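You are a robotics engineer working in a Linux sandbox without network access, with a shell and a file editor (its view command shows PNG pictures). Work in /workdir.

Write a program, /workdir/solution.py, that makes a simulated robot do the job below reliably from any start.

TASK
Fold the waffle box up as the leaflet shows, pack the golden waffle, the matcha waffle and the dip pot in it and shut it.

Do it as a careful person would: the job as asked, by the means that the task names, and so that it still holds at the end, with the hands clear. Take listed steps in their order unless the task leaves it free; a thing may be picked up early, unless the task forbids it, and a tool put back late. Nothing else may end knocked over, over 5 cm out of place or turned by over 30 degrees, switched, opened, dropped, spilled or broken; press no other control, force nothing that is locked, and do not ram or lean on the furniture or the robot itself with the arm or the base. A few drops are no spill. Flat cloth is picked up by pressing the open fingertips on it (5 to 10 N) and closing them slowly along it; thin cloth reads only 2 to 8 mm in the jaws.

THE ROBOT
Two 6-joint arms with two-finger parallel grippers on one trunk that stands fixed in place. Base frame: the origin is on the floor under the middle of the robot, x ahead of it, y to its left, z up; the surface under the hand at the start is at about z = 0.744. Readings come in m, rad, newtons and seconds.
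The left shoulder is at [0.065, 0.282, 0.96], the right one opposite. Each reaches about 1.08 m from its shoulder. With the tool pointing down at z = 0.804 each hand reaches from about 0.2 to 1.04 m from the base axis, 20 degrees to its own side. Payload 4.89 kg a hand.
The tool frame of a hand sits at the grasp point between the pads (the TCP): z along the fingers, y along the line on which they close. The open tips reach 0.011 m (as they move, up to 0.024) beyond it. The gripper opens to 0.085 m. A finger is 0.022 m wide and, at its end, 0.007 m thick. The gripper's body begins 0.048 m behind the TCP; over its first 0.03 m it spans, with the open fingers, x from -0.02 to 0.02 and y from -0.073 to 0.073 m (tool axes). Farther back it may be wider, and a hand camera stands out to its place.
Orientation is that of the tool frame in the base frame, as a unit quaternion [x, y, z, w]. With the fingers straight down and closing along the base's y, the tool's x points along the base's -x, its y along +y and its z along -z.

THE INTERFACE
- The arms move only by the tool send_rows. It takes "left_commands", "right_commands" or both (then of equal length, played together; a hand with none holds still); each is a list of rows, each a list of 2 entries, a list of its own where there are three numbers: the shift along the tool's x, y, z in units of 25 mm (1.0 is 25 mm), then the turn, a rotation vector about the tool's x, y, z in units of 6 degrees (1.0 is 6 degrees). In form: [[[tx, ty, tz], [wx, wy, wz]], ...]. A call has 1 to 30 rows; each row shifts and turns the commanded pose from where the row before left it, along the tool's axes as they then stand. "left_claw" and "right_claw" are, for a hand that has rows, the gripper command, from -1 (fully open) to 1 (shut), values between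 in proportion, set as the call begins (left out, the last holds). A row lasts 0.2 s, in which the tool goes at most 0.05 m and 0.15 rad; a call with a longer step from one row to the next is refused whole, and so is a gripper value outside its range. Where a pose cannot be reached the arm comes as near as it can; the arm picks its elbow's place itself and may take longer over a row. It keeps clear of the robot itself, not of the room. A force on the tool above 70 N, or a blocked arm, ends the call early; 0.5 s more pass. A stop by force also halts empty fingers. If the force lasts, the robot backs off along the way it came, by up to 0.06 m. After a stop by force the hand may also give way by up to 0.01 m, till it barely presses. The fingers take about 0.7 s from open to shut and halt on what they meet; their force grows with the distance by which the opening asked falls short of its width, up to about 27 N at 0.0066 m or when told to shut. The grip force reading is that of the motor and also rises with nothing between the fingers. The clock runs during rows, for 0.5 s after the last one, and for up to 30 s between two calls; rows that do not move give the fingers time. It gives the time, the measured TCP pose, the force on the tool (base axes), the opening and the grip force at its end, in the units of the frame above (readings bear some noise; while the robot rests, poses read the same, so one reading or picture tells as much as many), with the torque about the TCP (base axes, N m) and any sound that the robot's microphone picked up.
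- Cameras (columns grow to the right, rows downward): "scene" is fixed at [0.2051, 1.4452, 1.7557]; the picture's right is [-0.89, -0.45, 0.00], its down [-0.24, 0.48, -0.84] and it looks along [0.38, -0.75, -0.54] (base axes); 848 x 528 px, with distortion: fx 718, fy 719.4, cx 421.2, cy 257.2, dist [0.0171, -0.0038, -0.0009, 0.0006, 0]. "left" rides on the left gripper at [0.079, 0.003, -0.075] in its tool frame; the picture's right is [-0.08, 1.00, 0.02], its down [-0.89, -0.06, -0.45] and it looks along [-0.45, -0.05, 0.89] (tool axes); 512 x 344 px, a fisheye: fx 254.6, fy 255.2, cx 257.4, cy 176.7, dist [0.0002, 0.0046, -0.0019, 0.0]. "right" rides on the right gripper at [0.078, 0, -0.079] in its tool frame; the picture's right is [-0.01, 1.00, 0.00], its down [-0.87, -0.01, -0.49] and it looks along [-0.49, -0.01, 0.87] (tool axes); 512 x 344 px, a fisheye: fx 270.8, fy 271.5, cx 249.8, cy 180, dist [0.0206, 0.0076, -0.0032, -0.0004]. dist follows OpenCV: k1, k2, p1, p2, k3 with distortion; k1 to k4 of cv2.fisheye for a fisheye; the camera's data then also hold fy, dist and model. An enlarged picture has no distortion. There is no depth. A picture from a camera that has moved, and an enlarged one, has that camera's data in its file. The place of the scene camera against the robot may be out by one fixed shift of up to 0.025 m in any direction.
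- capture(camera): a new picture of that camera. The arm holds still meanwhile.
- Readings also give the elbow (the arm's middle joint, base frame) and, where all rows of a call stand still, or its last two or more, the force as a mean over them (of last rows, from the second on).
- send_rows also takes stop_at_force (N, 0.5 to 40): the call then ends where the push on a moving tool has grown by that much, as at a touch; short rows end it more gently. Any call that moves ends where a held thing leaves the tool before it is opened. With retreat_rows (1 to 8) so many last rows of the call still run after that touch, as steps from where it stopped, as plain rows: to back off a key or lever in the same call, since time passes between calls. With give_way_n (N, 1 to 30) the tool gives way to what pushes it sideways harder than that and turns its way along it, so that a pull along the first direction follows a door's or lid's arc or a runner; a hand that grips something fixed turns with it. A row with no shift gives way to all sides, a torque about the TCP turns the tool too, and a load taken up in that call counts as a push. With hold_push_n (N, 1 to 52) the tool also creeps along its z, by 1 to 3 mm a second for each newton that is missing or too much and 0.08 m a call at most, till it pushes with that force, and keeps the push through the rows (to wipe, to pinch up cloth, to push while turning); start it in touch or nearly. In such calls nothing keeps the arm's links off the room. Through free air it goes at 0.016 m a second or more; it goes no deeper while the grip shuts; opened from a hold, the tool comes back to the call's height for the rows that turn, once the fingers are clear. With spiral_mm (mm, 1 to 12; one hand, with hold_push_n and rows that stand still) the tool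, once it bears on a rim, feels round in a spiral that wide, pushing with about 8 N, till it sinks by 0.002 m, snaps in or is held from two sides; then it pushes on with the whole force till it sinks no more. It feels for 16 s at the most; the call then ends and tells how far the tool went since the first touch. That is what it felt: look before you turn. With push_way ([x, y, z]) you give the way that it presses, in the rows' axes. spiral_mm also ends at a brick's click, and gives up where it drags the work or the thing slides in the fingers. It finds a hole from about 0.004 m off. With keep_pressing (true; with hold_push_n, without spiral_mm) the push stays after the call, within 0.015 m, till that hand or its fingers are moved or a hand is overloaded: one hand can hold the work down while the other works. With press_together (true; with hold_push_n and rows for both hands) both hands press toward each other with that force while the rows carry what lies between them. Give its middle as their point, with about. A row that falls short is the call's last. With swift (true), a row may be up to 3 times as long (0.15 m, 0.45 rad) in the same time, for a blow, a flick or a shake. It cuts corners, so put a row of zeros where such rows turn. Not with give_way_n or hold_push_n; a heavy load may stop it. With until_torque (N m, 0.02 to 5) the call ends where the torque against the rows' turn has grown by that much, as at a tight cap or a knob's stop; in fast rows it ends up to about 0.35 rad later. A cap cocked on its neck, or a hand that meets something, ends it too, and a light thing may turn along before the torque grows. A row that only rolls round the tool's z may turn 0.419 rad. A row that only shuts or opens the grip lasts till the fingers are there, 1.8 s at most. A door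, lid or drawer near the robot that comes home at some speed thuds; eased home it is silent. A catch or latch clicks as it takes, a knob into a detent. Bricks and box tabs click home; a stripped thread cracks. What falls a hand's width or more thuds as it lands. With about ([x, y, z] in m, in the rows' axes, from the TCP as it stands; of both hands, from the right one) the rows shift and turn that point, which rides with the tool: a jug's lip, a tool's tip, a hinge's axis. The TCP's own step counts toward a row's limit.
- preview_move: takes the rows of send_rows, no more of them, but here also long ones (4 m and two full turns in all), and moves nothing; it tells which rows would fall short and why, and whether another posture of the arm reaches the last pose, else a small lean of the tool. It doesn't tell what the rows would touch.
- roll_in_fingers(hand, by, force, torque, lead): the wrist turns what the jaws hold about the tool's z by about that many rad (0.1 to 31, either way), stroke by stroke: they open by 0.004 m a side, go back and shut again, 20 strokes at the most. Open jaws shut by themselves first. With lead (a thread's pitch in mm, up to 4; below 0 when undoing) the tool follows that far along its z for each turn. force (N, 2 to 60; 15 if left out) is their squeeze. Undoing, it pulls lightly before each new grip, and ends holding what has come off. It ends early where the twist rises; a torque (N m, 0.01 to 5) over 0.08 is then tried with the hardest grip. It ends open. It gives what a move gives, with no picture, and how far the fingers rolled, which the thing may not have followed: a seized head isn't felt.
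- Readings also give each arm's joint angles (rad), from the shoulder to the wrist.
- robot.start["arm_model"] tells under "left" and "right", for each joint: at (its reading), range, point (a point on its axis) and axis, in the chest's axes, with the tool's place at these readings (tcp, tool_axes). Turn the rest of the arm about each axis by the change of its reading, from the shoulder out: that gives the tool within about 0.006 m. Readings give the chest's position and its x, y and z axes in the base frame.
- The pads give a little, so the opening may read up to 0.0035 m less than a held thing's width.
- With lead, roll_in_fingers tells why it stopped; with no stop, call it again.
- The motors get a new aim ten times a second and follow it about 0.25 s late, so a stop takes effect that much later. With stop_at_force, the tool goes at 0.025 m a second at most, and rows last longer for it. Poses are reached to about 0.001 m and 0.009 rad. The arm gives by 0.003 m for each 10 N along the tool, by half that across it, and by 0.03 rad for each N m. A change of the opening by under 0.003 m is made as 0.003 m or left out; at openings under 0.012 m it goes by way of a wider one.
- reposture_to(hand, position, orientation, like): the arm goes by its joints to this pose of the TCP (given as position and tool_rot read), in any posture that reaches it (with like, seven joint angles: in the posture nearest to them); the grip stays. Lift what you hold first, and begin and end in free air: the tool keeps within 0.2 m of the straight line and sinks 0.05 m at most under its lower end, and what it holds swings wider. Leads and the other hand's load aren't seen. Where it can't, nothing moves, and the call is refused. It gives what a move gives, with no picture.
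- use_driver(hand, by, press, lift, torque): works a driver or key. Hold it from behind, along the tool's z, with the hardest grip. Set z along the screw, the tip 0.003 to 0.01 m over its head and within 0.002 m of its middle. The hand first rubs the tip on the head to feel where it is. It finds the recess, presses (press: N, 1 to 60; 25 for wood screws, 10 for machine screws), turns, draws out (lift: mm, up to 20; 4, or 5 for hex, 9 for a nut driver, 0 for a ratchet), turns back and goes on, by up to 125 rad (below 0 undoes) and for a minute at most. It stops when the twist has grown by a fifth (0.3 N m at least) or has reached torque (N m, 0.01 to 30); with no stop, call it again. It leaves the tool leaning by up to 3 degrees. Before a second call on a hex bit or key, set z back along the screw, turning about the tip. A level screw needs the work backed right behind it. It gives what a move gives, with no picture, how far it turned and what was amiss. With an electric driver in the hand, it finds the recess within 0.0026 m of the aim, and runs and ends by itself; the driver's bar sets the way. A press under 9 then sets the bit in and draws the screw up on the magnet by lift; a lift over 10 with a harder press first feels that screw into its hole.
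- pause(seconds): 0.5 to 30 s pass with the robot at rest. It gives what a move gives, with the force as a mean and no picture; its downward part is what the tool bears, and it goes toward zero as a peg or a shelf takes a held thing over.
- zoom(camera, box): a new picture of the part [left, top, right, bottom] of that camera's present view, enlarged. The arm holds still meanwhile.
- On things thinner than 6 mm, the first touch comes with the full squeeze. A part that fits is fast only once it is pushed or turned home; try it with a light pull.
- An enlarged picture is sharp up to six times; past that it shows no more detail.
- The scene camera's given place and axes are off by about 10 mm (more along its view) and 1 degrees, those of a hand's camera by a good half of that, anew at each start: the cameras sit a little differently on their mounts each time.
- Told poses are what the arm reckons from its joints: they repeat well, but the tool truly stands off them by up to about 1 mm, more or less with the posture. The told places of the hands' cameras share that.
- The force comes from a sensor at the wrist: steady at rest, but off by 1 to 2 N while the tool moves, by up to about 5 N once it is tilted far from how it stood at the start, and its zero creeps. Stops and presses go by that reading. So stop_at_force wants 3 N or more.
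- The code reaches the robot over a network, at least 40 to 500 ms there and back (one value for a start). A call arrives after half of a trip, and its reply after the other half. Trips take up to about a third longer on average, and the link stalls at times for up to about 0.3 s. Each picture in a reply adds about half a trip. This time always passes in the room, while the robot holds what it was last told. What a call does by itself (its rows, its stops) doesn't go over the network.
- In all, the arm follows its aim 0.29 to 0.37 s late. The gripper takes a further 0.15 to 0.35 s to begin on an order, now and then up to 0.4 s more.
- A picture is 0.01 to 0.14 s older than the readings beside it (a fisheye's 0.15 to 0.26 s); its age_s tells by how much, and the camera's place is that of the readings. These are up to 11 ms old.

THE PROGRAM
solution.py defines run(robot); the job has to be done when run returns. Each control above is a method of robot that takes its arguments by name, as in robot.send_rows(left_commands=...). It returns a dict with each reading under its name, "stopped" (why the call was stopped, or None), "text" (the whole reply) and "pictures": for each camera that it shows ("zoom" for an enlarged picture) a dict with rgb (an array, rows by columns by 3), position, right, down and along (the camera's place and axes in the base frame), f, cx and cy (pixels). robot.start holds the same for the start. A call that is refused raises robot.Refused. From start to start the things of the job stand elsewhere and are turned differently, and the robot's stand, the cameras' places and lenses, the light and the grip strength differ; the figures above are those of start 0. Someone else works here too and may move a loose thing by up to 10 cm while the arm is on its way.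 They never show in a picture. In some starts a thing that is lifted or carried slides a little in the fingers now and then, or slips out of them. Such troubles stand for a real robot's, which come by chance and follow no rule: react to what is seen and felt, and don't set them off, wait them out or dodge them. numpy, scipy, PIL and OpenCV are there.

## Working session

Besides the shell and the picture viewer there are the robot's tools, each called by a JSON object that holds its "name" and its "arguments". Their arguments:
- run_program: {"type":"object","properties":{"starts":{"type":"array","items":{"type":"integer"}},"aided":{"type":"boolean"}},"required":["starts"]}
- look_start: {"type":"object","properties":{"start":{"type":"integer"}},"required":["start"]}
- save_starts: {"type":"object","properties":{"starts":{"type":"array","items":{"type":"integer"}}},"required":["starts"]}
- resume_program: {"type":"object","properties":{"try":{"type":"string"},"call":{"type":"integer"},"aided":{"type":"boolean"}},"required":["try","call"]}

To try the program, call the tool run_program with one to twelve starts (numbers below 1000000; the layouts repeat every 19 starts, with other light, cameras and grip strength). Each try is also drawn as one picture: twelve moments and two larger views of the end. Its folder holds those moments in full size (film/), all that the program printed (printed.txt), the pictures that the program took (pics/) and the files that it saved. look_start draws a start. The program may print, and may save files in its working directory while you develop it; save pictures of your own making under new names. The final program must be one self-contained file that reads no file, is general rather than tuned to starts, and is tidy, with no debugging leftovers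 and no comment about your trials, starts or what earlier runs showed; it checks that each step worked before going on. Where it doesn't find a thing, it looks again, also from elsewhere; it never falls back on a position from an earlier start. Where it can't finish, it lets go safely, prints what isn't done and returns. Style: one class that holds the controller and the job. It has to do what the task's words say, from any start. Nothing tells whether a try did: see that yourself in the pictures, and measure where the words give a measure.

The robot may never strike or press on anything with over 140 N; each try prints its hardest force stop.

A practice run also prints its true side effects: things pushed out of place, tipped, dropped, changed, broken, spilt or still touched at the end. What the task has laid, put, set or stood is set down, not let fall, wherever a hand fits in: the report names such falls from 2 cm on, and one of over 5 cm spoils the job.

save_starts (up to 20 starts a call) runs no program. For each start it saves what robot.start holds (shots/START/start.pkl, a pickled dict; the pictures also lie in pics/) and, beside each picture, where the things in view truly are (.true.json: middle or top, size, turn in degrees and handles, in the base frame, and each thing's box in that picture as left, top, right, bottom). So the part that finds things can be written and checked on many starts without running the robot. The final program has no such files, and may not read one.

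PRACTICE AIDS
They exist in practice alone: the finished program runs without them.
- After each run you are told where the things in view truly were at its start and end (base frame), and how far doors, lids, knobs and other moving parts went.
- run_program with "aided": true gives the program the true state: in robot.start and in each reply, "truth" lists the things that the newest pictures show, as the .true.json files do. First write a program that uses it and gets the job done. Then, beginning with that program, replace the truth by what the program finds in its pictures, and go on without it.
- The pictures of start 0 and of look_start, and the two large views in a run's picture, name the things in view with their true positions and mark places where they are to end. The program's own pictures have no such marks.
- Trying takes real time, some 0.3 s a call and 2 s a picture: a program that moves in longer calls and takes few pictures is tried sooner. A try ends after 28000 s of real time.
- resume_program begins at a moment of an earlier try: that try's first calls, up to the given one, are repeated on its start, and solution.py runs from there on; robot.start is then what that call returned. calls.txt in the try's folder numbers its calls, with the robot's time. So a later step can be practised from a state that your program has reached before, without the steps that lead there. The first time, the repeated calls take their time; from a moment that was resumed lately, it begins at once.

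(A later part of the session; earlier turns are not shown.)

```bash
cd /workdir && cat src/c_vision.py
```

```text
    # ------------------------------------------------------------------ seeing

    def view(self, camera, picture=None):
        """A picture with its camera's data and the arms' shapes."""
        picture = picture or self.robot.capture(camera=camera)['pictures'][camera]
        axes = np.column_stack([picture['right'], picture['down'], picture['along']])
        told = rigid(1000 * np.array(picture['position']), Rotation.from_matrix(axes).as_matrix())
        if camera in HANDS:
            self.lens[camera], self.mount[camera] = picture, inv(self.pose(camera)) @ told
        view = SimpleNamespace(camera=camera, lens=picture, told=told, eye=told @ self.trim[camera],
                               rgb=np.float32(picture['rgb']), arms=[self.shape(hand) for hand in HANDS])
        self.keep(view)  #dbg
        return view

    @staticmethod
    def in_sight(view, points):
        """Which points lie in the picture and not behind an arm."""
        height, width = view.lens['rgb'].shape[:2]
        pixels = project(view.lens, view.eye, points)
        rays = points - view.eye[:3, 3]
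        depth = norm(rays, axis=-1)
        rays = rays / depth[..., None]
        seen = (pixels > 4).all(-1) & (pixels < (width - 5, height - 5)).all(-1)
        seen &= rays @ view.eye[:3, 2] > cos(57)
        for arm in view.arms:
            for centre, radius in zip(arm.centres[0] - view.eye[:3, 3], arm.radii + 4):
                if norm(centre) > radius + 25:
                    along = rays @ centre
                    seen &= (along < np.sqrt(centre @ centre - radius ** 2)) | (along > depth + radius)
        return seen

    @staticmethod
    def card_depth(view, poses, points):
        """Where the ray to each point first meets card, as a multiple of the point's distance."""
        depth = np.full(points.shape[:-1], np.inf)
        for name, pose in poses.items():
            origin, rays = apply(inv(pose), view.eye[:3, 3]), (points - view.eye[:3, 3]) @ pose[:3, :3]
            t = (1.5 - origin[2]) / (rays[..., 2] + 1e-9)
            cells = np.clip(origin[:2] + rays[..., :2] * t[..., None] + 350.5, 0, 699).astype(int)
            met = PANELS[name].mask[cells[..., 1], cells[..., 0]] & (t > 0)
            depth = np.where(met, np.minimum(depth, t), depth)
        return depth

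    def look(self, hand, points, distance, unlike=()):
        """Take a picture from where the hand sees these points best, and unlike earlier views."""
        middle = (points.min(0) + points.max(0)) / 2
        eyes, slants = [], []
        for slant, bearing, roll in product((0, 15, 30, 45), range(0, 360, 30), range(0, 360, 30)):
            if slant or not bearing:
                facing = turn(turn(Z, bearing) @ Y, slant) @ turn(Z, roll) @ DOWN
                eyes.append(rigid(middle - facing[:, 2] * distance / cos(slant), facing @ turn(X, -10)))
                slants.append(slant)
        poses = np.array(eyes) @ inv(self.mount[hand])
        shape, other = arm_shape(hand, poses, OPEN), self.shape(OTHER[hand])
        gaps = self.clearance(shape, self.room_blocks() + self.card_blocks(), other)
        *rows, now, rest = stances(hand, np.r_[poses, [self.aim[hand], self.rest_pose(hand)]])
        for share in (0.12, 0.25, 0.4):
            on_the_way = stance_poses(hand, np.array(rows) + share * (rest - rows))
            gaps = np.minimum(gaps, arm_gaps(arm_shape(hand, on_the_way, OPEN), other))
        scores = {}
        for k in np.flatnonzero((gaps > 20) & (poses[:, 2, 2] < -0.55)):
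            own = SimpleNamespace(centres=shape.centres[k:k + 1, :12], radii=shape.radii[:12])
            seen = self.in_sight(SimpleNamespace(lens=self.lens[hand], eye=eyes[k], arms=[own, other]), points)
            novelty = min([1] + [norm(eyes[k][:3, :3] - view.eye[:3, :3]) / 3
                                 + norm(eyes[k][:3, 3] - view.eye[:3, 3]) / 700 for view in unlike])
            ease = min(gaps[k], 60) / 400 - abs(rows[k][6] - now[6]) / 3000
            scores[k] = seen.mean() + 0.8 * novelty - (slants[k] / 80) ** 2 + ease
        if not scores:
            raise RuntimeError(f'the {hand} hand has nowhere to look from')
        self.travel(hand, poses[max(scores, key=scores.get)], OPEN)
        return self.view(hand)

    def table_grid(self, cell=4):
        x, y = np.meshgrid(np.arange(250, 1450, cell), np.arange(-950, 1000, cell))
        return np.dstack([x, y, np.full(x.shape, self.place[2])])

    def slopes(self, view, grid, channel, blur, faint=8):
        """The gradient of one colour over the table's plane, with strong edges levelled."""
        image = cv2.GaussianBlur(sample(view.rgb, project(view.lens, view.eye, grid))[..., channel], (0, 0), blur)
        slope = np.dstack(np.gradient(image)[::-1])
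        seen = cv2.resize(np.float32(self.in_sight(view, grid[::3, ::3])), image.shape[::-1])
        return np.float32(slope / (norm(slope, axis=2, keepdims=True) + faint) * seen[..., None])

    @staticmethod
    def match_outline(slope, points, normals, yaw, cell=4):
        """How well a bright shape with this outline and yaw fits at each cell of the grid."""
        rotation = turn(Z, yaw)[:2, :2]
        cells = np.round(points[:, :2] @ rotation.T / cell).astype(int)
        reach = abs(cells).max()
        kernel = np.zeros((2 * reach + 1, 2 * reach + 1, 2), np.float32)
        np.add.at(kernel, (cells[:, 1] + reach, cells[:, 0] + reach), -normals[:, :2] @ rotation.T)
        return sum(cv2.filter2D(slope[..., k], -1, kernel[..., k], borderType=cv2.BORDER_CONSTANT)
                   for k in (0, 1)) / len(points)

    def spot_blank(self, views):
        """The flat blank's rough place in the view that shows it best, or None."""
        grid = self.table_grid()
        points, normals = (np.concatenate([getattr(p, key) for p in PANELS.values()]) for key in ('rim', 'normals'))
        above = SimpleNamespace(eye=rigid(1e4 * Z))
        outer = np.isinf(self.card_depth(above, panel_poses(np.eye(4), {}), points + 5 * normals))
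        best = 0.35, None
        for view in views:
            slope = self.slopes(view, grid, 0, 1.5)
            for yaw in range(0, 360, 3):
                fit = self.match_outline(slope, points[outer], normals[outer], yaw)
                if fit.max() > best[0]:
                    best = fit.max(), np.r_[grid.reshape(-1, 3)[fit.argmax()], yaw]
        self.note('spot_blank', best)  #dbg
        return best[1]

    def card_edges(self, view, reach):
        """Points of the card's outline, and where the picture shows an edge within reach (pixels)."""
        poses = panel_poses(self.box, self.angles)
        points, outward, along = [], [], []
        for name, panel in PANELS.items():
            face = 1.5 * np.sign(apply(inv(poses[name]), view.eye[:3, 3])[2])
            points.append(apply(poses[name], panel.rim + face * Z))
            outward.append(panel.normals @ poses[name][:3, :3].T)
            along.append(np.cross(panel.normals, Z) @ poses[name][:3, :3].T)
        points, outward, along = map(np.concatenate, (points, outward, along))
        pixels = project(view.lens, view.eye, points)
        normals = unit(project(view.lens, view.eye, points + along) - pixels)[:, ::-1] * (1, -1)
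        spread = ((project(view.lens, view.eye, points + outward) - pixels) * normals).sum(1)
        normals *= np.sign(spread)[:, None]
        usable = (abs(spread) > 0.15) & self.in_sight(view, points)
        for beyond in (3, 7):
            usable &= np.isinf(self.card_depth(view, poses, points + beyond * outward))
        points, pixels, normals = points[usable], pixels[usable], normals[usable]
        if not usable.any():
            return points, pixels, normals, 0
        offsets = np.arange(-reach - 2, reach + 3)
        profile = sample(view.rgb, pixels[:, None] + normals[:, None] * offsets[:, None])[..., 0]
        drop = profile[:, :-2] - profile[:, 2:]
        peak = 1 + (drop[:, 1:-1] * (1 - 0.4 * abs(offsets[2:-2]) / reach)).argmax(1)
        before, at, after = (drop[np.arange(len(peak)), peak + k] for k in (-1, 0, 1))
        found = (at > 22) & (at >= before) & (at >= after)
        shift = offsets[1 + peak] + 0.5 * (after - before) / np.maximum(2 * at - before - after, 1e-3)
        pixels = pixels + normals * shift[:, None]
        return apply(inv(self.box), points[found]), pixels[found], normals[found], usable.sum()

    def fit_box(self, views, reaches=(8, 4, 2), calibrate=False):
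        """Fit the box's place to its outline, and if asked the table's height and the cameras' poses.

        Returns the share of the outline that lies where it should.
        """
        free = [0, 1, 2, 3] if calibrate else [0, 1, 3]
        cameras = HANDS if calibrate else ()

        def misses(values):
            self.place[free] = values[:len(free)]
            trims = values[len(free):].reshape(-1, 6)
            for camera, trim in zip(cameras, trims):
                self.trim[camera] = rigid(trim[:3], Rotation.from_rotvec(trim[3:] / 500).as_matrix())
            parts = []
            for view, (points, pixels, normals, _) in zip(views, edges):
                view.eye = view.told @ self.trim[view.camera]
                parts.append(((project(view.lens, view.eye, apply(self.box, points)) - pixels) * normals).sum(1))
            return np.concatenate(parts + [trims.ravel() / 8])

        values = np.r_[self.place[free], np.zeros(6 * len(cameras))]
        for reach in reaches:
            edges = [self.card_edges(view, reach) for view in views]
            count = sum(len(edge[0]) for edge in edges)
            if count < 25:
                return 0
            values = least_squares(misses, values, loss='cauchy', f_scale=reach / 4, max_nfev=25).x
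            left = misses(values)[:count]
        share = (abs(left) < 1.3).sum() / sum(edge[3] for edge in edges)
        self.note('fit_box share %.2f n %d rms %.2f' % (share, count, np.median(abs(left)) * 1.48), self.place, self.box_error())  #dbg
        return share

    def card_points(self, names=PANELS):
        poses = panel_poses(self.box, self.angles)
        return np.concatenate([apply(poses[name], PANELS[name].corners) for name in names])

    def find_table(self, views):
        """The corner where the table's front edge meets the counter on the right."""
        grid = self.table_grid()
        above = SimpleNamespace(eye=rigid(self.place[:3] + 1e4 * Z))
        card = np.isfinite(self.card_depth(above, panel_poses(self.box, self.angles), grid))
        bare = cv2.dilate(np.uint8(card), np.ones((11, 11))) == 0
        slopes = np.array([self.slopes(view, grid, 0, 1.2, 2) * bare[..., None] for view in views])
        cells = grid[..., :2] - self.place[:2]

        def strongest(across, near, far, start, end, signed):
            along = across[::-1] * (-1, 1)
            offsets, lengths = cells @ across, cells @ along
            inside = (offsets > near) & (offsets < far) & (lengths > start) & (lengths < end)
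            steps = slopes[:, inside] @ across
            votes = ((steps if signed else abs(steps)) - abs(slopes[:, inside] @ along)).sum(0)
            sums = np.convolve(np.bincount(np.int32(offsets[inside] - near), votes), np.hanning(21), 'same')
            return sums.max(), near + sums.argmax()

        (_, front), yaw = max((strongest(vec(cos(yaw), sin(yaw)), -380, -30, -650, 550, False), yaw)
                              for yaw in np.arange(-45, 80, 0.5))
        _, end = strongest(vec(sin(yaw), -cos(yaw)), 300, 1100, front, front + 400, True)
        self.corner = np.r_[self.place[:3] + turn(Z, yaw) @ vec(front, -end, 0), yaw]

    def find_leaflet(self, views):
        """Fit the leaning white sheet to the views, beginning with its lower edge on the table."""
        grid = self.table_grid()
        slope = sum(self.slopes(view, grid, 2, 1.5) for view in views)
        across = np.outer(np.linspace(-0.48, 0.48, 40) * LEAFLET_WIDTH, Y)
        up = turn(Y, -LEAFLET_SLOPE) @ X
        rising = np.outer(np.linspace(0.03, 0.97, 20) * LEAFLET_LENGTH, up)
        border = np.concatenate([across, rising + Y * LEAFLET_WIDTH / 2, rising - Y * LEAFLET_WIDTH / 2])
        outward = np.repeat([-up, Y, -Y], (40, 20, 20), 0)

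        def best_of(places):
            poses = np.array([level(place) for place in places])
            inner, outer = ((border + gap * outward) @ poses[:, :3, :3].transpose(0, 2, 1) + poses[:, None, :3, 3]
                            for gap in (-5, 5))
            total = 0
            for view in views:
                white, beside = (sample(view.rgb, project(view.lens, view.eye, points))[..., 2]
                                 for points in (inner, outer))
                total += (np.clip(white - beside, -20, 110) * self.in_sight(view, inner)).sum(1)
            return places[np.argmax(total)]

        behind = apply(inv(level(self.corner)), grid)[..., 0] > 250
        behind &= norm(grid - apply(self.box, 60 * Y), axis=2) > 175
        places = []
        for yaw in self.corner[3] + np.arange(-60, 61, 3):
            fit = self.match_outline(slope, across, np.tile(-X, (40, 1)), yaw) * behind
            middle = grid.reshape(-1, 3)[fit.argmax()]
            places += [np.r_[middle + turn(Z, yaw) @ Y * shift, yaw] for shift in range(-160, 161, 8)]
        place = best_of(places)
        for size in (6, 3, 1.5):
            place = best_of([place + size * vec(x, y, 0, yaw / 4) for x, y, yaw in product(range(-2, 3), repeat=3)])
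        self.leaflet = place

    def spot_food(self, view, name, lift=0):
        """Find a food by its colour and shape, lying this high above the table. Tells if it was seen."""
        pot, cell = name == 'dip pot', 1.25
        x, y = np.meshgrid(np.arange(-10, 700, cell), np.arange(0, 1200, cell))
        grid = apply(level(self.corner), np.dstack([x, y, 0 * x]))
        grid[..., 2] = self.place[2] + lift + (POT_HEIGHT if pot else WAFFLE_RIM)
        rough = grid[::6, ::6]
        eye, rays = apply(inv(self.leaflet_sheet()), view.eye[:3, 3]), apply(inv(self.leaflet_sheet()), rough)
        crossing = eye + (rays - eye) * eye[2] / (eye[2] - rays[..., 2:])
        hidden = (rays[..., 2] < 30) & (abs(crossing) < vec(LEAFLET_LENGTH, LEAFLET_WIDTH, 1) / 2 + 4).all(2)
        bare = self.in_sight(view, rough) & ~hidden
        bare &= np.isinf(self.card_depth(view, panel_poses(self.box, self.angles), rough))
        if bare.sum() < 50:
            return False
        colours = np.log(sample(view.rgb, project(view.lens, view.eye, grid)) + 4)
        red, green, blue = np.moveaxis(colours - np.median(colours[::6, ::6][bare], 0), 2, 0)
        mask = {'golden waffle': (green - blue > 0.48) & (red - green > 0.08) & (red > -0.5),
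                'matcha waffle': (green - blue > 0.35) & (red - green < 0.0) & (green > -0.7),
                'dip pot': (blue > 0.5) & (red - blue < 0.25)}[name]
        in_frame = self.in_sight(SimpleNamespace(lens=view.lens, eye=view.eye, arms=[]), rough) & ~hidden
        mask = np.uint8(mask) * cv2.resize(np.uint8(in_frame), mask.shape[::-1])
        found = []
        for contour in cv2.findContours(cv2.medianBlur(mask, 3), cv2.RETR_EXTERNAL, cv2.CHAIN_APPROX_NONE)[0]:
            middle, sides, yaw = cv2.minAreaRect(contour)
            length, width = cell * (max(sides) + 0.3), cell * (min(sides) + 0.3)
            filled = cv2.contourArea(cv2.convexHull(contour)) * cell ** 2 / (length * width)
            if pot:
                likely = 36 < width < 60 and length < 1.12 * width and 0.68 < filled < 0.86
                length = width = (length + width) / 2
            else:
                likely = 86 < length < 125 and 1.7 < length / width < 2.45 and filled > 0.8
            if likely:
                place = np.r_[apply(level(self.corner), vec(cell * middle[0] - 10, cell * middle[1], 0))[:2],
                              self.place[2] + lift, self.corner[3] + yaw + 90 * (sides[1] > sides[0])]
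                found.append((filled, place, vec(length, width, POT_HEIGHT if pot else WAFFLE_HEIGHT)))
        if found:
            _, place, size = max(found, key=lambda entry: entry[0])
            self.foods[name] = SimpleNamespace(place=place, size=size)
        self.mask = mask  #dbg
        return bool(found)

    def survey(self):
        """Find the blank, the table and the leaflet, and true up the hand cameras on the blank."""
        views = [self.view(hand) for hand in HANDS]
        place = self.spot_blank(views)
        self.move({hand: [rigid(Z * max(0, REST_HEIGHT - aim[2, 3])) @ aim] for hand, aim in self.aim.items()})
        if place is None:
            place = self.spot_blank([self.view('scene')])
        for y in (300, 0, 600):
            if place is None:
                place = self.spot_blank([self.look('left', vec((780, y, TABLE_GUESS)), 430)])
        if place is None:
            raise RuntimeError('the blank is not in sight')
        self.place = place
        for distance, hand in ((420, 'left'), (420, 'right'), (250, 'right'), (250, 'left')):
            self.park(OTHER[hand])
            own = []
            for _ in range(3):
                own.append(self.look(hand, self.card_points(), distance, own))
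            views += own
            self.fit_box(views, (12, 8, 5, 3, 2), calibrate=True)
            if distance > 400:
                views.append(self.view(OTHER[hand]))
                self.find_table(views)
                self.find_leaflet(views)
                self.note('room', self.corner, self.leaflet)  #dbg
        return views
```

```bash
cd /workdir && cat src/d_plan.py
```

```text
    # ------------------------------------------------------------------ sharing out the work

    @staticmethod
    def strokes(name, rows, width, rolls=(90, -90), shifts=(0,), hands=HANDS):
        """The ways in which a hand can make a stroke across this panel's crease."""
        crease = level(np.r_[PANELS[name].hinge[:2], 0, heading(PANELS[name].out)])
        ways = [SimpleNamespace(hand=hand, frame=crease @ rigid(shift * Y), width=width, cost=abs(lean) / 3,
                                grip=turn(X, lean) @ turn(Z, roll) @ DOWN)
                for hand, roll, lean, shift in product(hands, rolls, LEANS, shifts)]
        for way in ways:
            way.poses = stroke(way, rows, width)
        return ways

    def room_for(self, shape, card, skip):
        """Room at each pose of an arm whose first balls (skip) may touch the card; 25 is plenty."""
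        table, *room = self.room_blocks()
        gaps = [self.clearance(shape, room), 2 * self.clearance(shape, self.food_blocks()),
                3 * self.clearance(shape, [table], skip=6), 3 * self.clearance(shape, card, skip=skip)]
        return np.minimum(np.min(gaps, 0), 25)

    def rank(self, ways, card):
        """The ways, the best first."""
        for way in ways:
            way.shape = arm_shape(way.hand, self.box @ np.array(way.poses), way.width)
            way.room = self.room_for(way.shape, card, 12).min()
        return sorted(ways, key=lambda way: way.cost - way.room)

    def pair(self, ways, spots, folded, least=-40):
        """The best way together with a pose in which the other hand holds the box, and their score."""
        held = LID_HELD if spots is LID_SPOTS else {}
        before, after = self.card_blocks(**held), self.card_blocks(**held, **folded)
        ways = self.rank(ways, [block for block, moved in zip(before, after) if (block[0] == moved[0]).all()])
        best = SimpleNamespace(score=least, room=-np.inf)
        for hand in OTHER[ways[0].hand], ways[0].hand:
            own = [way for way in ways if way.hand != hand and way.room - way.cost + 5 > best.score]
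            if not own:
                continue
            holds = np.array([inv(self.box) @ self.pose(hand)] + [rigid((x, y, 3)) @ pose for x, y in spots for pose in HOLDS])
            shape = arm_shape(hand, self.box @ holds, 0)
            room = self.room_for(shape, before + after, 6)
            costs = norm(holds[:, :2, 3] + TIP[2] * holds[:, :2, 2] - np.mean(spots, 0), axis=1) / 30
            costs += 4 * (1 + holds[:, 2, 2]) + self.retries * np.random.default_rng(self.retries).random(len(holds)) * 9
            costs[0] = -5 if self.holder and (self.holder.hand, self.holder.spots) == (hand, spots) else np.inf
            for way in own:
                hopeful = np.flatnonzero(np.minimum(room, way.room) - costs - way.cost > best.score)
                if len(hopeful):
                    gaps = arm_gaps(SimpleNamespace(centres=shape.centres[hopeful], radii=shape.radii), way.shape)
                    gaps = np.minimum(np.minimum(gaps, room[hopeful]), way.room)
                    scores = gaps - costs[hopeful] - way.cost - 2 * np.maximum(10 - gaps, 0)
                    k = scores.argmax()
                    if scores[k] > best.score:
                        best = SimpleNamespace(score=scores[k], room=gaps[k], way=way,
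                                               hold=holds[hopeful[k]] if hopeful[k] else None)
                        best.why = way.room, room[hopeful[k]], hopeful[k]  #dbg
        return best

    def team_up(self, ways, spots, **folded):
        """Choose a way, and hold the box down with the other hand, clear of it and of the folded card."""
        plan = self.make_room(lambda least: self.pair(ways, spots, folded, least))
        self.note('team %s room %.0f cost %.0f hold %d' % (plan.way.hand, plan.room, plan.way.cost, plan.hold is not None), *(['(%.0f %.0f %d)' % plan.why] if plan.room < 15 else []))  #dbg
        hand = plan.way.hand
        if plan.hold is not None:
            self.let_go()
            self.park(hand)
            held = LID_HELD if spots is LID_SPOTS else {}
            self.press(OTHER[hand], plan.hold, 110 if held else 65)
            self.holder = SimpleNamespace(hand=OTHER[hand], spots=spots,
                                          free={name: self.angles.get(name, 0) for name in held})
            self.angles.update(held)
            self.find_held_box(hand)
        return plan.way

    def find_held_box(self, hand):
        before = self.card_points(['floor'])
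        self.inspect(hand)
        if abs(self.card_points(['floor']) - before)[:, :2].max() > 20:
            self.let_go()
            raise RuntimeError('the box has moved')

    def press(self, hand, pose, height, force=48):
        """Come down on card that the shut fingers touch in this pose, and push straight down."""
        self.travel(hand, self.box @ rigid(height * Z) @ pose, 0)
        self.run_path(hand, [rigid(8 * Z) @ pose], stop_at_force=6)
        outward = unit((self.aim[hand][:3, 3] - ARM_BASE * MIRROR[hand]) * (1, 1, 0)) @ self.box[:3, :3]
        self.run_path(hand, [pose, rigid(-force / 2.2 * (Z + 0.18 * outward)) @ pose], step=4)
        for _ in range(2):
            self.nudge(hand, (self.force(hand) - force * Z) * (0.3, 0.3, 0.4))
        self.log('press', hand)  #dbg
        if self.force(hand)[2] < force / 2:
            raise RuntimeError(f'the {hand} hand finds nothing to press on')

    def lift_off(self, hand, height=80):
        """Ease a hand's push and raise it."""
        self.move({hand: [rigid(self.pose(hand)[:3, 3] + 3 * Z, self.aim[hand][:3, :3])]}, step=8, wait=0)
        self.nudge(hand, height * Z)

    def let_go(self):
        if self.holder:
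            hand = self.holder.hand
            self.park(OTHER[hand])
            self.angles.update(self.holder.free)
            self.holder = None
            self.lift_off(hand)

    def awkwardness(self, place):
        """Grows as a place of the box lies far from an arm, askew to the table or near the counter."""
        reach = max(norm(apply(level(place), 60 * Y) - ARM_BASE * MIRROR[hand]) for hand in HANDS)
        along = apply(inv(level(self.corner)) @ level(place), 65 * Y)[1]
        return reach / 15 + abs(wrap(place[3] - self.corner[3], 180)) / 10 + max(0, 720 - along) / 25

    def other_places(self):
        """Places along the table's edge that the box can be slid to, the handiest first."""
        outline = vec(*product((-0.5, 0, 0.5), (-0.5, 0.5), (0, 1)))
        things = [apply(level(food.place), outline * food.size) for food in self.foods.values()]
        things = np.concatenate(things + [apply(level(self.leaflet), np.linspace(-Y, Y, 12) * LEAFLET_WIDTH / 2)])
        card = self.card_blocks()

        def gap(place):
            return block_gaps(apply(self.box @ inv(level(place)), things), card).min()

        borne, margins = np.r_[PANELS['floor'].corners, [200 * Y]], vec(18, 18, 18, 18, 45)
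        places, least = [], min(12, gap(self.place) - 2)
        for along, skew in product(range(300, 1000, 40), (-24, -12, 0, 12, 24)):
            yaw = skew + 90 - 90 * self.far
            middle = apply(level(self.corner), vec((margins - borne @ turn(Z, yaw)[0]).max(), along, 0))
            place = np.r_[middle[:2], self.place[2], self.place[3] + wrap(self.corner[3] + yaw - self.place[3])]
            if gap(place) > 35 and min(map(gap, np.linspace(self.place, place, 9))) > least:
                places.append(place)
        return sorted(places, key=self.awkwardness)

    def make_room(self, planner):
        """The planner's best plan. If it is cramped here and less so elsewhere, slide the box there first."""
        plan, goal = planner(-40), None
        if self.angles.get(self.near + ' side'):
            here, holder, best = self.place, self.holder, plan.score - self.awkwardness(self.place) + 7
            self.holder = None
            for self.place in self.other_places():
                least = max(best + self.awkwardness(self.place), min(plan.score, 18))
                score = planner(least).score if least < 24 else least
                if score > least:
                    best, goal = score - self.awkwardness(self.place), self.place
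            self.place, self.holder = here, holder
        if goal is not None:
            self.note('move by', goal - self.place, 'from %.0f' % plan.score)  #dbg
            self.slide_box(goal)
            plan = planner(-40)
        if plan.room < 0:
            raise RuntimeError('the hands have no room for it')
        return plan

    def slide_box(self, goal):
        """Pinch the near side and slide the box to another place."""
        self.let_go()
        start = self.place.copy()
        moves = [inv(self.box) @ level(place) for place in np.linspace(start, goal, 8)]
        ways = self.strokes(self.near + ' side', [(1, 85, 0), (1, 28, 0)], 0, shifts=(0, -30, 30))
        for way in ways:
            way.poses += [move @ way.poses[1] for move in moves]
        way = self.rank(ways, [])[0]
        self.note('slide %s room %.0f cost %.0f' % (way.hand, way.room, way.cost))  #dbg
        if way.room < 0:
            raise RuntimeError('no hand can slide the box')
        self.park(OTHER[way.hand])
        self.find_held_box(way.hand)
        self.travel(way.hand, self.box @ way.poses[0], 40)
        self.run_path(way.hand, [way.poses[1]], stop_at_force=5)
        self.set_grip(way.hand, 0)
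        self.run_path(way.hand, way.poses[2:], step=12)
        self.place += goal - start
        self.set_grip(way.hand, 40)
        self.nudge(way.hand, 60 * Z)
        self.find_held_box(way.hand)
```

```bash
cd /workdir && cat src/e_fold.py src/g_run.py src/dbg.py dev/x5.py
```

```text
    # ------------------------------------------------------------------ folding

    def sweep(self, way, rows, width=0, **options):
        self.run_path(way.hand, stroke(way, rows, width), **options)
        self.trace(way, width)  #dbg

    def enter(self, way, row, width=0):
        """Come to the first row of a stroke through free air."""
        self.travel(way.hand, self.box @ stroke(way, [row], width)[0], width)

    def reached(self, way, width=0):
        """(distance outside the crease, height) of the working spot."""
        return apply(inv(way.frame), self.spot(way.hand, working_spot(way, width)))[::2]

    def load(self, way):
        """(outward, upward) force on the working hand."""
        return (self.force(way.hand) @ way.frame[:3, :3])[::2]

    def feel_edge(self, way, distance, force):
        """Press the outer pad on the table and against the card's edge, this far outside the crease.

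        Trues up the way by what is felt, and returns how far the hand aims into the card.
        """
        out, up = distance + 7, -2.5
        self.enter(way, (out, 70, 6), way.width)
        self.sweep(way, [(out, 8, 6)], way.width, stop_at_force=6)
        for _ in range(3):
            self.sweep(way, [(out, up, 6)], way.width, step=3)
            if self.load(way)[1] > 2:
                break
            up -= 2
        way.frame = way.frame @ rigid((np.clip(self.reached(way, way.width)[1] + 0.6, -2, 2)) * Z)
        up = -1.6 if self.load(way)[1] > 2 else -3
        self.sweep(way, [(out - 2, up, 6), (distance - 2.5, up, 6)], way.width, step=3)
        out = distance - 2.5
        for _ in range(3):
            if self.load(way)[0] < 0.85 * force:
                out -= min(4, (force - self.load(way)[0]) / 2.4)
                self.sweep(way, [(out, up, 6)], way.width, step=3)
        felt = self.reached(way, way.width)[0]
        if self.load(way)[0] < 0.6 * force:
            raise RuntimeError("the pad doesn't feel the card's edge")
        way.frame = way.frame @ rigid((felt - distance) * X)
        return felt - out

    def fold_up(self, name, spots, top=None, seconds=0):
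        """Lift a flat panel by its edge and fold it over; press it on to the top angle to set the crease."""
        panel = PANELS[name]
        outs, alongs = ((panel.corners - panel.hinge) @ turn(Z, heading(panel.out))).T[:2]
        depth, ends = outs.max(), alongs[outs > outs.max() - 1]

        def lifting(angle, preload=4.5):
            radius = depth - np.interp(angle, (55, 80, 105), (preload, 4.5, 10))
            return *chain((radius, angle), (1.5, angle - 90), (np.interp(angle, (0, 90), (0.8, 1.3)), -90)), 6

        def creasing(angle):
            return *chain((depth - 10 - 7 * cos(angle), angle), (1.5, angle - 90), (7, 0), (1.3, -90)), 0

        def pressed_to():
            out, up = self.reached(way)
            return heading(vec(out - 7, up - 0.2)) + 2

        rows = [(depth + 7, 70, 6), (depth + 7, 0, 6), lifting(60), lifting(120), (-20, 22, 0)]
        ways = self.strokes(name, rows, 45, shifts=ends.mean() + np.ptp(ends) * vec(0, -0.27, 0.27))
        way = self.team_up(ways, spots, **{name: top or 120})
        preload = 8
        if self.angles.get(name, 0) < 12:
            preload = self.feel_edge(way, depth, (15 if spots is FLOOR_SPOTS else 9) + 4 * self.retries) + 1.5
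            self.sweep(way, [lifting(angle, preload) for angle in range(4, 53, 12)]
                       + [lifting(35, 2), lifting(20, -2), (depth + 7, 8, 6)], 45)
        elif self.angles[name] < 50:
            self.enter(way, rows[0], 45)
        if self.angles.get(name, 0) < 50:
            self.sweep(way, [(depth + 5, 0, 6), lifting(0, 0)], 45, step=15)
            self.sweep(way, [lifting(angle, preload) for angle in range(0, 121, 10)], 45, wait=2)
            self.sweep(way, [*((*chain((depth - 8, angle)), 6) for angle in range(105, 44, -15)), (depth, 75, 6)], 45)
            self.angles[name] = 62
        if top:
            self.enter(way, (depth + 12, 75, 0))
            self.sweep(way, [(depth + 12, 20, 0), *map(creasing, np.linspace(60, top, 9))], wait=2)
            aim = top
            for _ in range(4):
                if pressed_to() < top - 1.5:
                    aim += min(top - pressed_to(), 5)
                    self.sweep(way, [creasing(aim)])
            for share in (0.15, 0.25, 0.6):
                self.pause(share * seconds)
                self.note('pressed to %.1f' % pressed_to())  #dbg
                if pressed_to() > top + 0.7:
                    aim += top - pressed_to()
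                    self.sweep(way, [creasing(aim)], wait=0)
            self.sweep(way, [*map(creasing, np.linspace(top, 80, 6)), (25, 85, 0)])
            self.angles[name] = 88
        self.check(way.hand, name)

    def fold_ear(self, name):
        """Swing an ear of a standing side round into the box, far enough for it to stay across."""
        sx, sy = np.sign(PANELS[name].hinge[:2])
        arms = {hand: apply(inv(self.box), ARM_BASE * MIRROR[hand]) for hand in HANDS}

        def pushing(way, angle, gap=0, height=None):
            along, normal = vec(-sx * sin(angle), sy * cos(angle), 0), vec(sx * cos(angle), sy * sin(angle), 0)
            rotation = (turn(np.cross(Z, arms[way.hand]), np.interp(angle, (0, 120), (way.lean, way.late_lean)))
                        @ turn(np.cross(Z, normal), 15) @ turn(Z, way.roll) @ DOWN)
            point = vec(sx * 91.5, sy * 73.3, height or np.interp(angle, (0, 90), (15, 25)))
            return fingertip(point + 45 * along + (1.5 + gap) * normal, normal, rotation)

        ways = [SimpleNamespace(hand=hand, roll=roll, lean=lean, late_lean=late_lean, width=0,
                                cost=lean / 5 + late_lean / 3 + abs(cos(roll)))
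                for hand, roll, (lean, late_lean) in product(HANDS, range(0, 360, 45),
                                                             ((0, 0), (15, 0), (0, 12), (15, 12), (25, 12), (8, 24)))]
        for way in ways:
            way.poses = [pushing(way, -30, 12, 85), pushing(way, -30, 12), *(pushing(way, a) for a in (20, 60, 105, 148))]
        way = self.team_up(ways, FLOOR_SPOTS, **{name: 148})
        self.travel(way.hand, self.box @ way.poses[0], 0)
        self.run_path(way.hand, [way.poses[1]], stop_at_force=6)
        self.run_path(way.hand, [pushing(way, angle) for angle in range(-30, 91, 15)], stop_at_force=15)
        self.log('ear 90', way.hand)  #dbg
        self.run_path(way.hand, [pushing(way, angle) for angle in np.linspace(100, 148, 5)])
        self.pause(6)
        self.log('ear top', way.hand)  #dbg
        self.run_path(way.hand, [*(pushing(way, angle) for angle in (130, 110, 90, 70)), pushing(way, 70, 0, 85)])
        self.angles[name] = 85
        self.check(way.hand, name)

    def break_wall(self, names, top, rest):
        """Scoop up the far edge of a wall and the two panels on it, so far that a finger gets under them."""
        first, second, third = (norm(PANELS[name].corners[2, 1] - PANELS[name].hinge[1]) for name in names)
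        edge = first + second + third

        def bearing(share):
            a, b, c = np.cumsum(top) * share
            return *chain((first, a), (second, b), (third - 21, c), (1.5, c - 90)), 55

        under = [(edge - inward, up, tilt) for inward, up, tilt in (
            (3.7, 4.6, 14), (4.7, 10.6, 24), (6.7, 17.6, 36), (9.7, 23.6, 48), (15.7, 27.6, 55), (27.7, 30.6, 55))]
        arc = [bearing(share) for share in np.linspace(0.3, 1, 8)]
        away = [(edge + 11, arc[0][1], 40), (edge + 11, arc[0][1] + 60, 30)]
        ways = self.strokes(names[0], [(edge + 7, 70, 6), (edge + 7, 0, 6), *under[2::2], *arc[1::3], *away], 45)
        way = self.team_up(ways, FLOOR_SPOTS, **dict(zip(names, top)))
        self.feel_edge(way, edge, 7 + 3 * self.retries)
        self.sweep(way, under, 45)
        self.sweep(way, arc, 45, step=20)
        self.sweep(way, arc[::-1] + away, 45, step=20)
        self.angles.update(zip(names, rest))
        self.check(way.hand, names[0])

    def roll_front(self):
        """Stand the front wall up, roll it over the ears and push its tabs into their slots."""
        over = [(130, 110, 30), (130, 40, 35), (96.5, 36, 50)]
        for wall, bend, tilt in ((33, 18, 50), (50, 24, 42), (62, 32, 34), (70, 42, 26), (76, 57, 18), (81, 75, 10),
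                                 (84, 92, 4)):
            over.append((*chain((53.1, wall), (6.7, wall + 0.45 * bend), (45, wall + bend), (1.5, wall + bend - 90),
                                (11, -tilt)), tilt))
        down = [(-34.8, 57.4, 4), (-35.5, 49.9, 4), (-33.4, 43, 4), (-30.2, 36.3, 4), (-25.1, 31, 4),
                (-20.8, 27.3, 4), (-17.4, 27.1, -3)]
        home = [(-11.4, 27.1), (-8.4, 25.1), (-2.4, 19.1), (-0.4, 16.1), (0.6, 13.1), (0.6, 4.1)]
        ways = self.strokes('front wall', over[::2] + down[1::5] + [(-10, 8, -3)], 0, rolls=(0, 180))
        way = self.team_up(ways, FLOOR_SPOTS, **{'front wall': 88, 'wall top': 50, 'inner wall': 60})
        self.enter(way, over[0])
        self.sweep(way, over[1:], step=20)
        self.sweep(way, down, step=5)
        for extra in (0, 3, 6):
            self.sweep(way, [(out + extra, up, -3) for out, up in home[:-1]], step=2)
            self.sweep(way, [(out + extra, up, -3) for out, up in home[-1:]], step=2)
            self.sweep(way, [(-12, 14, -3), (-23, 20, -3)], step=3, wait=2)
            if self.load(way)[0] > -3:
                break
        else:
            self.sweep(way, down[::-1] + over[::-1], step=10)
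            self.angles.update({'front wall': 50, 'wall top': 40, 'inner wall': 55})
            raise RuntimeError("the tabs don't go into their slots")
        self.angles.update({'front wall': 90, 'wall top': 80, 'inner wall': 100})
        self.sweep(way, [(-32, 25, -3), (-32, 90, 0)])
        self.press(way.hand, stroke(way, [(-3.5, 56.5, 0)])[0], 30, 40)
        self.lift_off(way.hand, 50)
        self.check(way.hand, 'front wall')

    def raise_back_wall(self):
        """Push the back wall upright from under the lid."""
        length = 143 if self.angles.get('flap', 0) > 30 else 187
        entry = [(length + 70, 150, 30), (length + 70, 25, 40)]
        rows = [(*chain((53.2, wall), (min(along, length - 18), wall + lid), (1.5, wall + lid - 90), (11, -50)), 50)
                for wall, lid, along in ((8, 0, 187), (32, 14, 165), (45, 19, 120), (58, 20, 75), (72, 15, 35), (92, 13, 20))]
        ways = self.strokes('back wall', entry + rows, 0, rolls=(0, 180))
        way = self.team_up(ways, FLOOR_SPOTS, **{'back wall': 92, 'lid': 15})
        self.enter(way, entry[0])
        self.sweep(way, entry[1:] + rows[:3], step=20)
        self.sweep(way, rows[3:], step=15)
        self.sweep(way, rows[:0:-1] + [(length + 60, 130, 40)], step=20)
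        self.angles.update({'back wall': 48, 'lid': 7})
        self.check(way.hand, 'back wall')

    def lay_lid(self):
        """Lay the lid back on the table, where its wings and flap can be folded."""
        rows = [(*chain((140, angle), (1.5, angle + 90), (11, 180)), 0) for angle in range(70, -1, -7)]
        ways = self.strokes('back wall', rows[::5], 0, rolls=(0, 90, -90))
        way = self.team_up(ways, FLOOR_SPOTS, **{'back wall': 0})
        self.enter(way, rows[0])
        self.sweep(way, rows[1:])
        self.pause(10)
        self.sweep(way, rows[:3:-1])
        self.angles.update({'back wall': 20, 'lid': 0})
        self.check(way.hand, 'back wall')

    # ------------------------------------------------------------------ the job

    def back_off(self):
        """Take both hands away from the work, the one that holds the box last."""
        for hand in HANDS:
            if not self.holder or hand != self.holder.hand:
                with suppress(RuntimeError):
                    if self.spot(hand)[2] < 110:
                        self.lift_off(hand)
                with suppress(RuntimeError):
                    self.park(hand)
        self.let_go()

    def attempt(self, step, *arguments):
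        """Do a step; if it goes wrong, back off, see how things stand and try again."""
        for self.retries in range(4):
            self.note('STEP', step.__name__, arguments[:1])  #dbg
            try:
                if self.retries:
                    self.back_off()
                    self.park('right')
                    self.inspect('left')
                return step(*arguments)
            except RuntimeError as error:
                self.note('TROUBLE', error)  #dbg
                trouble = error
        raise trouble


import pickle, time, traceback
np.set_printoptions(suppress=True, linewidth=200, precision=1)
_f = open('log.txt', 'w')
def _note(s, *a): print('%.0f' % s.reply.get('time_s', 0), *a, file=_f, flush=True)
def _heard(s):
    ex = [l for l in s.reply['text'].split('\n') if l and not l.startswith(('left_', 'right_', 'chest', 'time_s', 'stops so')) and 'joints allow' not in l]
    if ex: s.note('>>', [e[:150] for e in ex])
def _truth(s, name, r=None):
    for t in (r or s.reply).get('truth', []):
        if t['name'] == name: return t
def _box_error(s):
    t = s.truth('waffle box')
    if not t: return ''
    return 'true-est %s yaw %.1f t%g' % (apply(inv(s.box), np.array(t['centre']) * 1e3) - 1.5 * Z, wrap(t['yaw'] - s.place[3]), t['tilt'])
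def _true_angles(s):
    return ' '.join(''.join(w[0] for w in t['name'].split()[2:]).upper() + '=%g' % t['now'] for t in sorted(s.reply.get('truth', []), key=lambda t: t['name']) if 'now' in t and abs(t['now'] - s.last.get(t['name'], 0)) > .7 and not s.last.update({t['name']: t['now']}))
def _log(s, tag, h, spot=TIP):
    s.note(tag, h[0], 'at', s.spot(h, spot), 'err', (s.pose(h) - s.aim[h])[:3, 3] @ s.box[:3, :3], 'F', s.force(h), 'w%.1f' % s.width(h), s.true_angles(), s.box_error())
def _keep(s, view):
    s.kept = getattr(s, 'kept', 0) + 1
    state = {k: v for k, v in s.__dict__.items() if k not in ('robot', 'reply', 'lens', 'mask')}
    v = dict(view.__dict__); v.pop('rgb'); v['lens'] = dict(v['lens'])
    pickle.dump((v, state, s.reply.get('truth')), open('view%03d.pkl' % s.kept, 'wb'))
    s.note('view', s.kept, view.camera)
for _k, _v in dict(note=_note, heard_log=_heard, truth=_truth, box_error=_box_error, true_angles=_true_angles, log=_log, keep=_keep, last={}).items():
    setattr(WaffleBoxJob, _k, _v)

def run(robot):
    s = WaffleBoxJob(robot)
    try: trial(s)
    except Exception as e: s.note('EXC', repr(e), [(f.name, f.lineno) for f in traceback.extract_tb(e.__traceback__)[2:]])
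ROOMS_=[[[749.0, 220.0, 744.0, -37.0], [636.7, -574.4, 744.0, 2.0], [995.9, 163.4, 744.0, -13.8]], [[839.0, 11.0, 741.0, 169.0], [593.5, -650.4, 741.0, 1.0], [1024.9, -15.9, 741.0, -9.1]], [[812.0, 155.0, 748.0, 7.0], [997.9, -439.7, 748.0, 33.0], [1068.1, 319.8, 748.0, 34.5]], [[778.0, -195.0, 748.0, -24.0], [519.5, -725.8, 748.0, -7.5], [1050.3, -45.6, 748.0, -21.8]], [[775.0, 21.0, 741.0, -175.0], [596.0, -668.6, 741.0, 0.5], [1006.0, -180.5, 741.0, 4.2]], [[829.0, 152.0, 734.0, 31.0], [714.0, -547.0, 734.0, 11.5], [1058.5, 101.3, 734.0, 14.9]], [[777.0, 12.0, 732.0, -2.0], [604.2, -712.2, 732.0, -2.5], [962.9, -20.4, 732.0, -5.5]], [[702.0, 353.0, 733.0, 53.0], [904.6, -147.4, 733.0, 39.5], [858.1, 542.9, 733.0, 41.0]], [[786.0, 224.0, 745.0, 158.0], [650.0, -580.0, 745.0, 1.5], [1000.0, 150.0, 745.0, 1.0]], [[703.0, 255.0, 741.0, 20.0], [930.0, -350.0, 741.0, 29.0], [994.9, 341.5, 741.0, 44.0]], [[805.0, 22.0, 732.0, 149.0], [451.6, -680.2, 732.0, -12.5], [960.5, -159.5, 732.0, -21.1]], [[760.0, 197.0, 733.0, 12.0], [703.2, -558.7, 733.0, 11.0], [1038.8, 46.6, 733.0, -4.8]], [[779.0, -97.0, 738.0, 157.0], [456.4, -810.0, 738.0, -11.5], [1008.6, -226.4, 738.0, -12.6]], [[849.0, -61.0, 749.0, 157.0], [518.9, -774.1, 749.0, -11.0], [1025.0, -254.6, 749.0, -27.5]], [[752.0, 183.0, 742.0, 29.0], [689.8, -560.8, 742.0, 6.5], [1120.5, 126.0, 742.0, 8.4]], [[809.0, 232.0, 735.0, 155.0], [763.0, -507.8, 735.0, 10.5], [1144.9, 171.8, 735.0, 10.9]], [[756.0, -2.0, 745.0, -1.0], [677.1, -598.1, 745.0, 7.0], [1012.1, 15.0, 745.0, 3.2]], [[827.0, 318.0, 739.0, 36.0], [787.3, -422.5, 739.0, 15.0], [1042.5, 231.4, 739.0, 21.0]], [[754.0, 427.0, 742.0, 77.0], [898.5, -88.9, 742.0, 42.5], [880.6, 605.7, 742.0, 35.8]]]
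def true_foods(s,r=None):
    for n in FOODS:
        t=s.truth(n,r)
        if t: s.foods[n]=SimpleNamespace(place=vec(t['centre'][0]*1e3,t['centre'][1]*1e3,t['foot_top_z'][0]*1e3,t['yaw']),size=np.array(t['size'])*1e3)
def true_place(s):
    t=s.truth('waffle box'); s.place=np.r_[np.array(t['centre'])*1e3-1.5*Z,t['yaw']]; s.place[:3]=apply(s.box,.8*Y)
def cheat(s):
    for h in HANDS: s.view(h,s.robot.start['pictures'][h])
    true_place(s); true_foods(s)
    _,s.corner,s.leaflet=map(np.array,min(ROOMS_,key=lambda r:norm(r[0][:2]-s.place[:2])+abs(wrap(r[0][3]-s.place[3]))))
    s.corner[2]=s.leaflet[2]=s.place[2]
def _trace(s, way, w):
    s.note(' sw', way.hand[0], s.reached(way, w), 'F', s.load(way), s.true_angles())
def truth_angles(s, r=None):
    out = {}
    for t in (r or s.reply).get('truth', []):
        if 'now' in t: out[t['name'][11:].replace('lid wing', 'wing').replace('lid flap', 'flap')] = t['now']
    return out
def _inspect(s, hand):
    v = s.look(hand, s.card_points(), 250)
    s.fit_box([v], (12, 8, 4, 2))
def _check(s, hand, name):
    s.inspect(hand); a = truth_angles(s); s.note('CHECK', name, a.get(name), s.true_angles())
    if abs(a.get(name, s.angles[name]) - s.angles[name]) > 20:
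        s.angles.update(a); raise RuntimeError('check failed')
for _k, _v in dict(trace=_trace, inspect=_inspect, check=_check).items():
    if not hasattr(WaffleBoxJob, _k): setattr(WaffleBoxJob, _k, _v)
def why(s, ways, n=2):
    table, *room = s.room_blocks(); out = []
    for h in HANDS:
      for w in [w for w in s.rank(ways, s.card_blocks()) if w.hand == h][:n]:
        g = lambda b, k: (block_gaps(w.shape.centres[:, k:], b) - w.shape.radii[k:])
        f = lambda a, k=0: '%.0f@%s' % (a.min(), ','.join(str(i + (k if j else 0)) for j, i in enumerate(np.unravel_index(a.argmin(), a.shape))))
        out.append('%s c%.0f: sp %s leaf %s ctr %s tab %s card %s' % (w.hand[0], w.cost, f(w.shape.spare), f(g(room[:1], 0)), f(g(room[1:], 0)), f(g([table], 6), 6), f(g(s.card_blocks(), 12), 12)))
    return '\n    ' + '\n    '.join(out) + '\n'
def steps(s):
    near, far = HANDS[::int(s.far)]
    yield s.fold_up, near + ' side', FLOOR_SPOTS, 150, 12
    yield s.fold_up, far + ' side', FLOOR_SPOTS, 150, 12
    for end in (' back ear', ' front ear'):
        for side in (far, near): yield s.fold_ear, side + end
    yield s.break_wall, ('front wall', 'wall top', 'inner wall'), (72, 15, 15), (33, 3, 3)
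    yield s.roll_front,
    yield s.break_wall, ('back wall', 'lid', 'flap'), (55, 30, 8), (22, 7, 0)
    yield s.raise_back_wall,
    yield s.lay_lid,
    yield s.fold_up, near + ' wing', LID_SPOTS, 157, 6
    yield s.fold_up, far + ' wing', LID_SPOTS, 157, 6
    yield s.fold_up, 'flap', LID_SPOTS
def trial(s):
    s.survey(); true_foods(s, s.robot.start)
    for f, *a in steps(s):
        s.attempt(f, *a)
```

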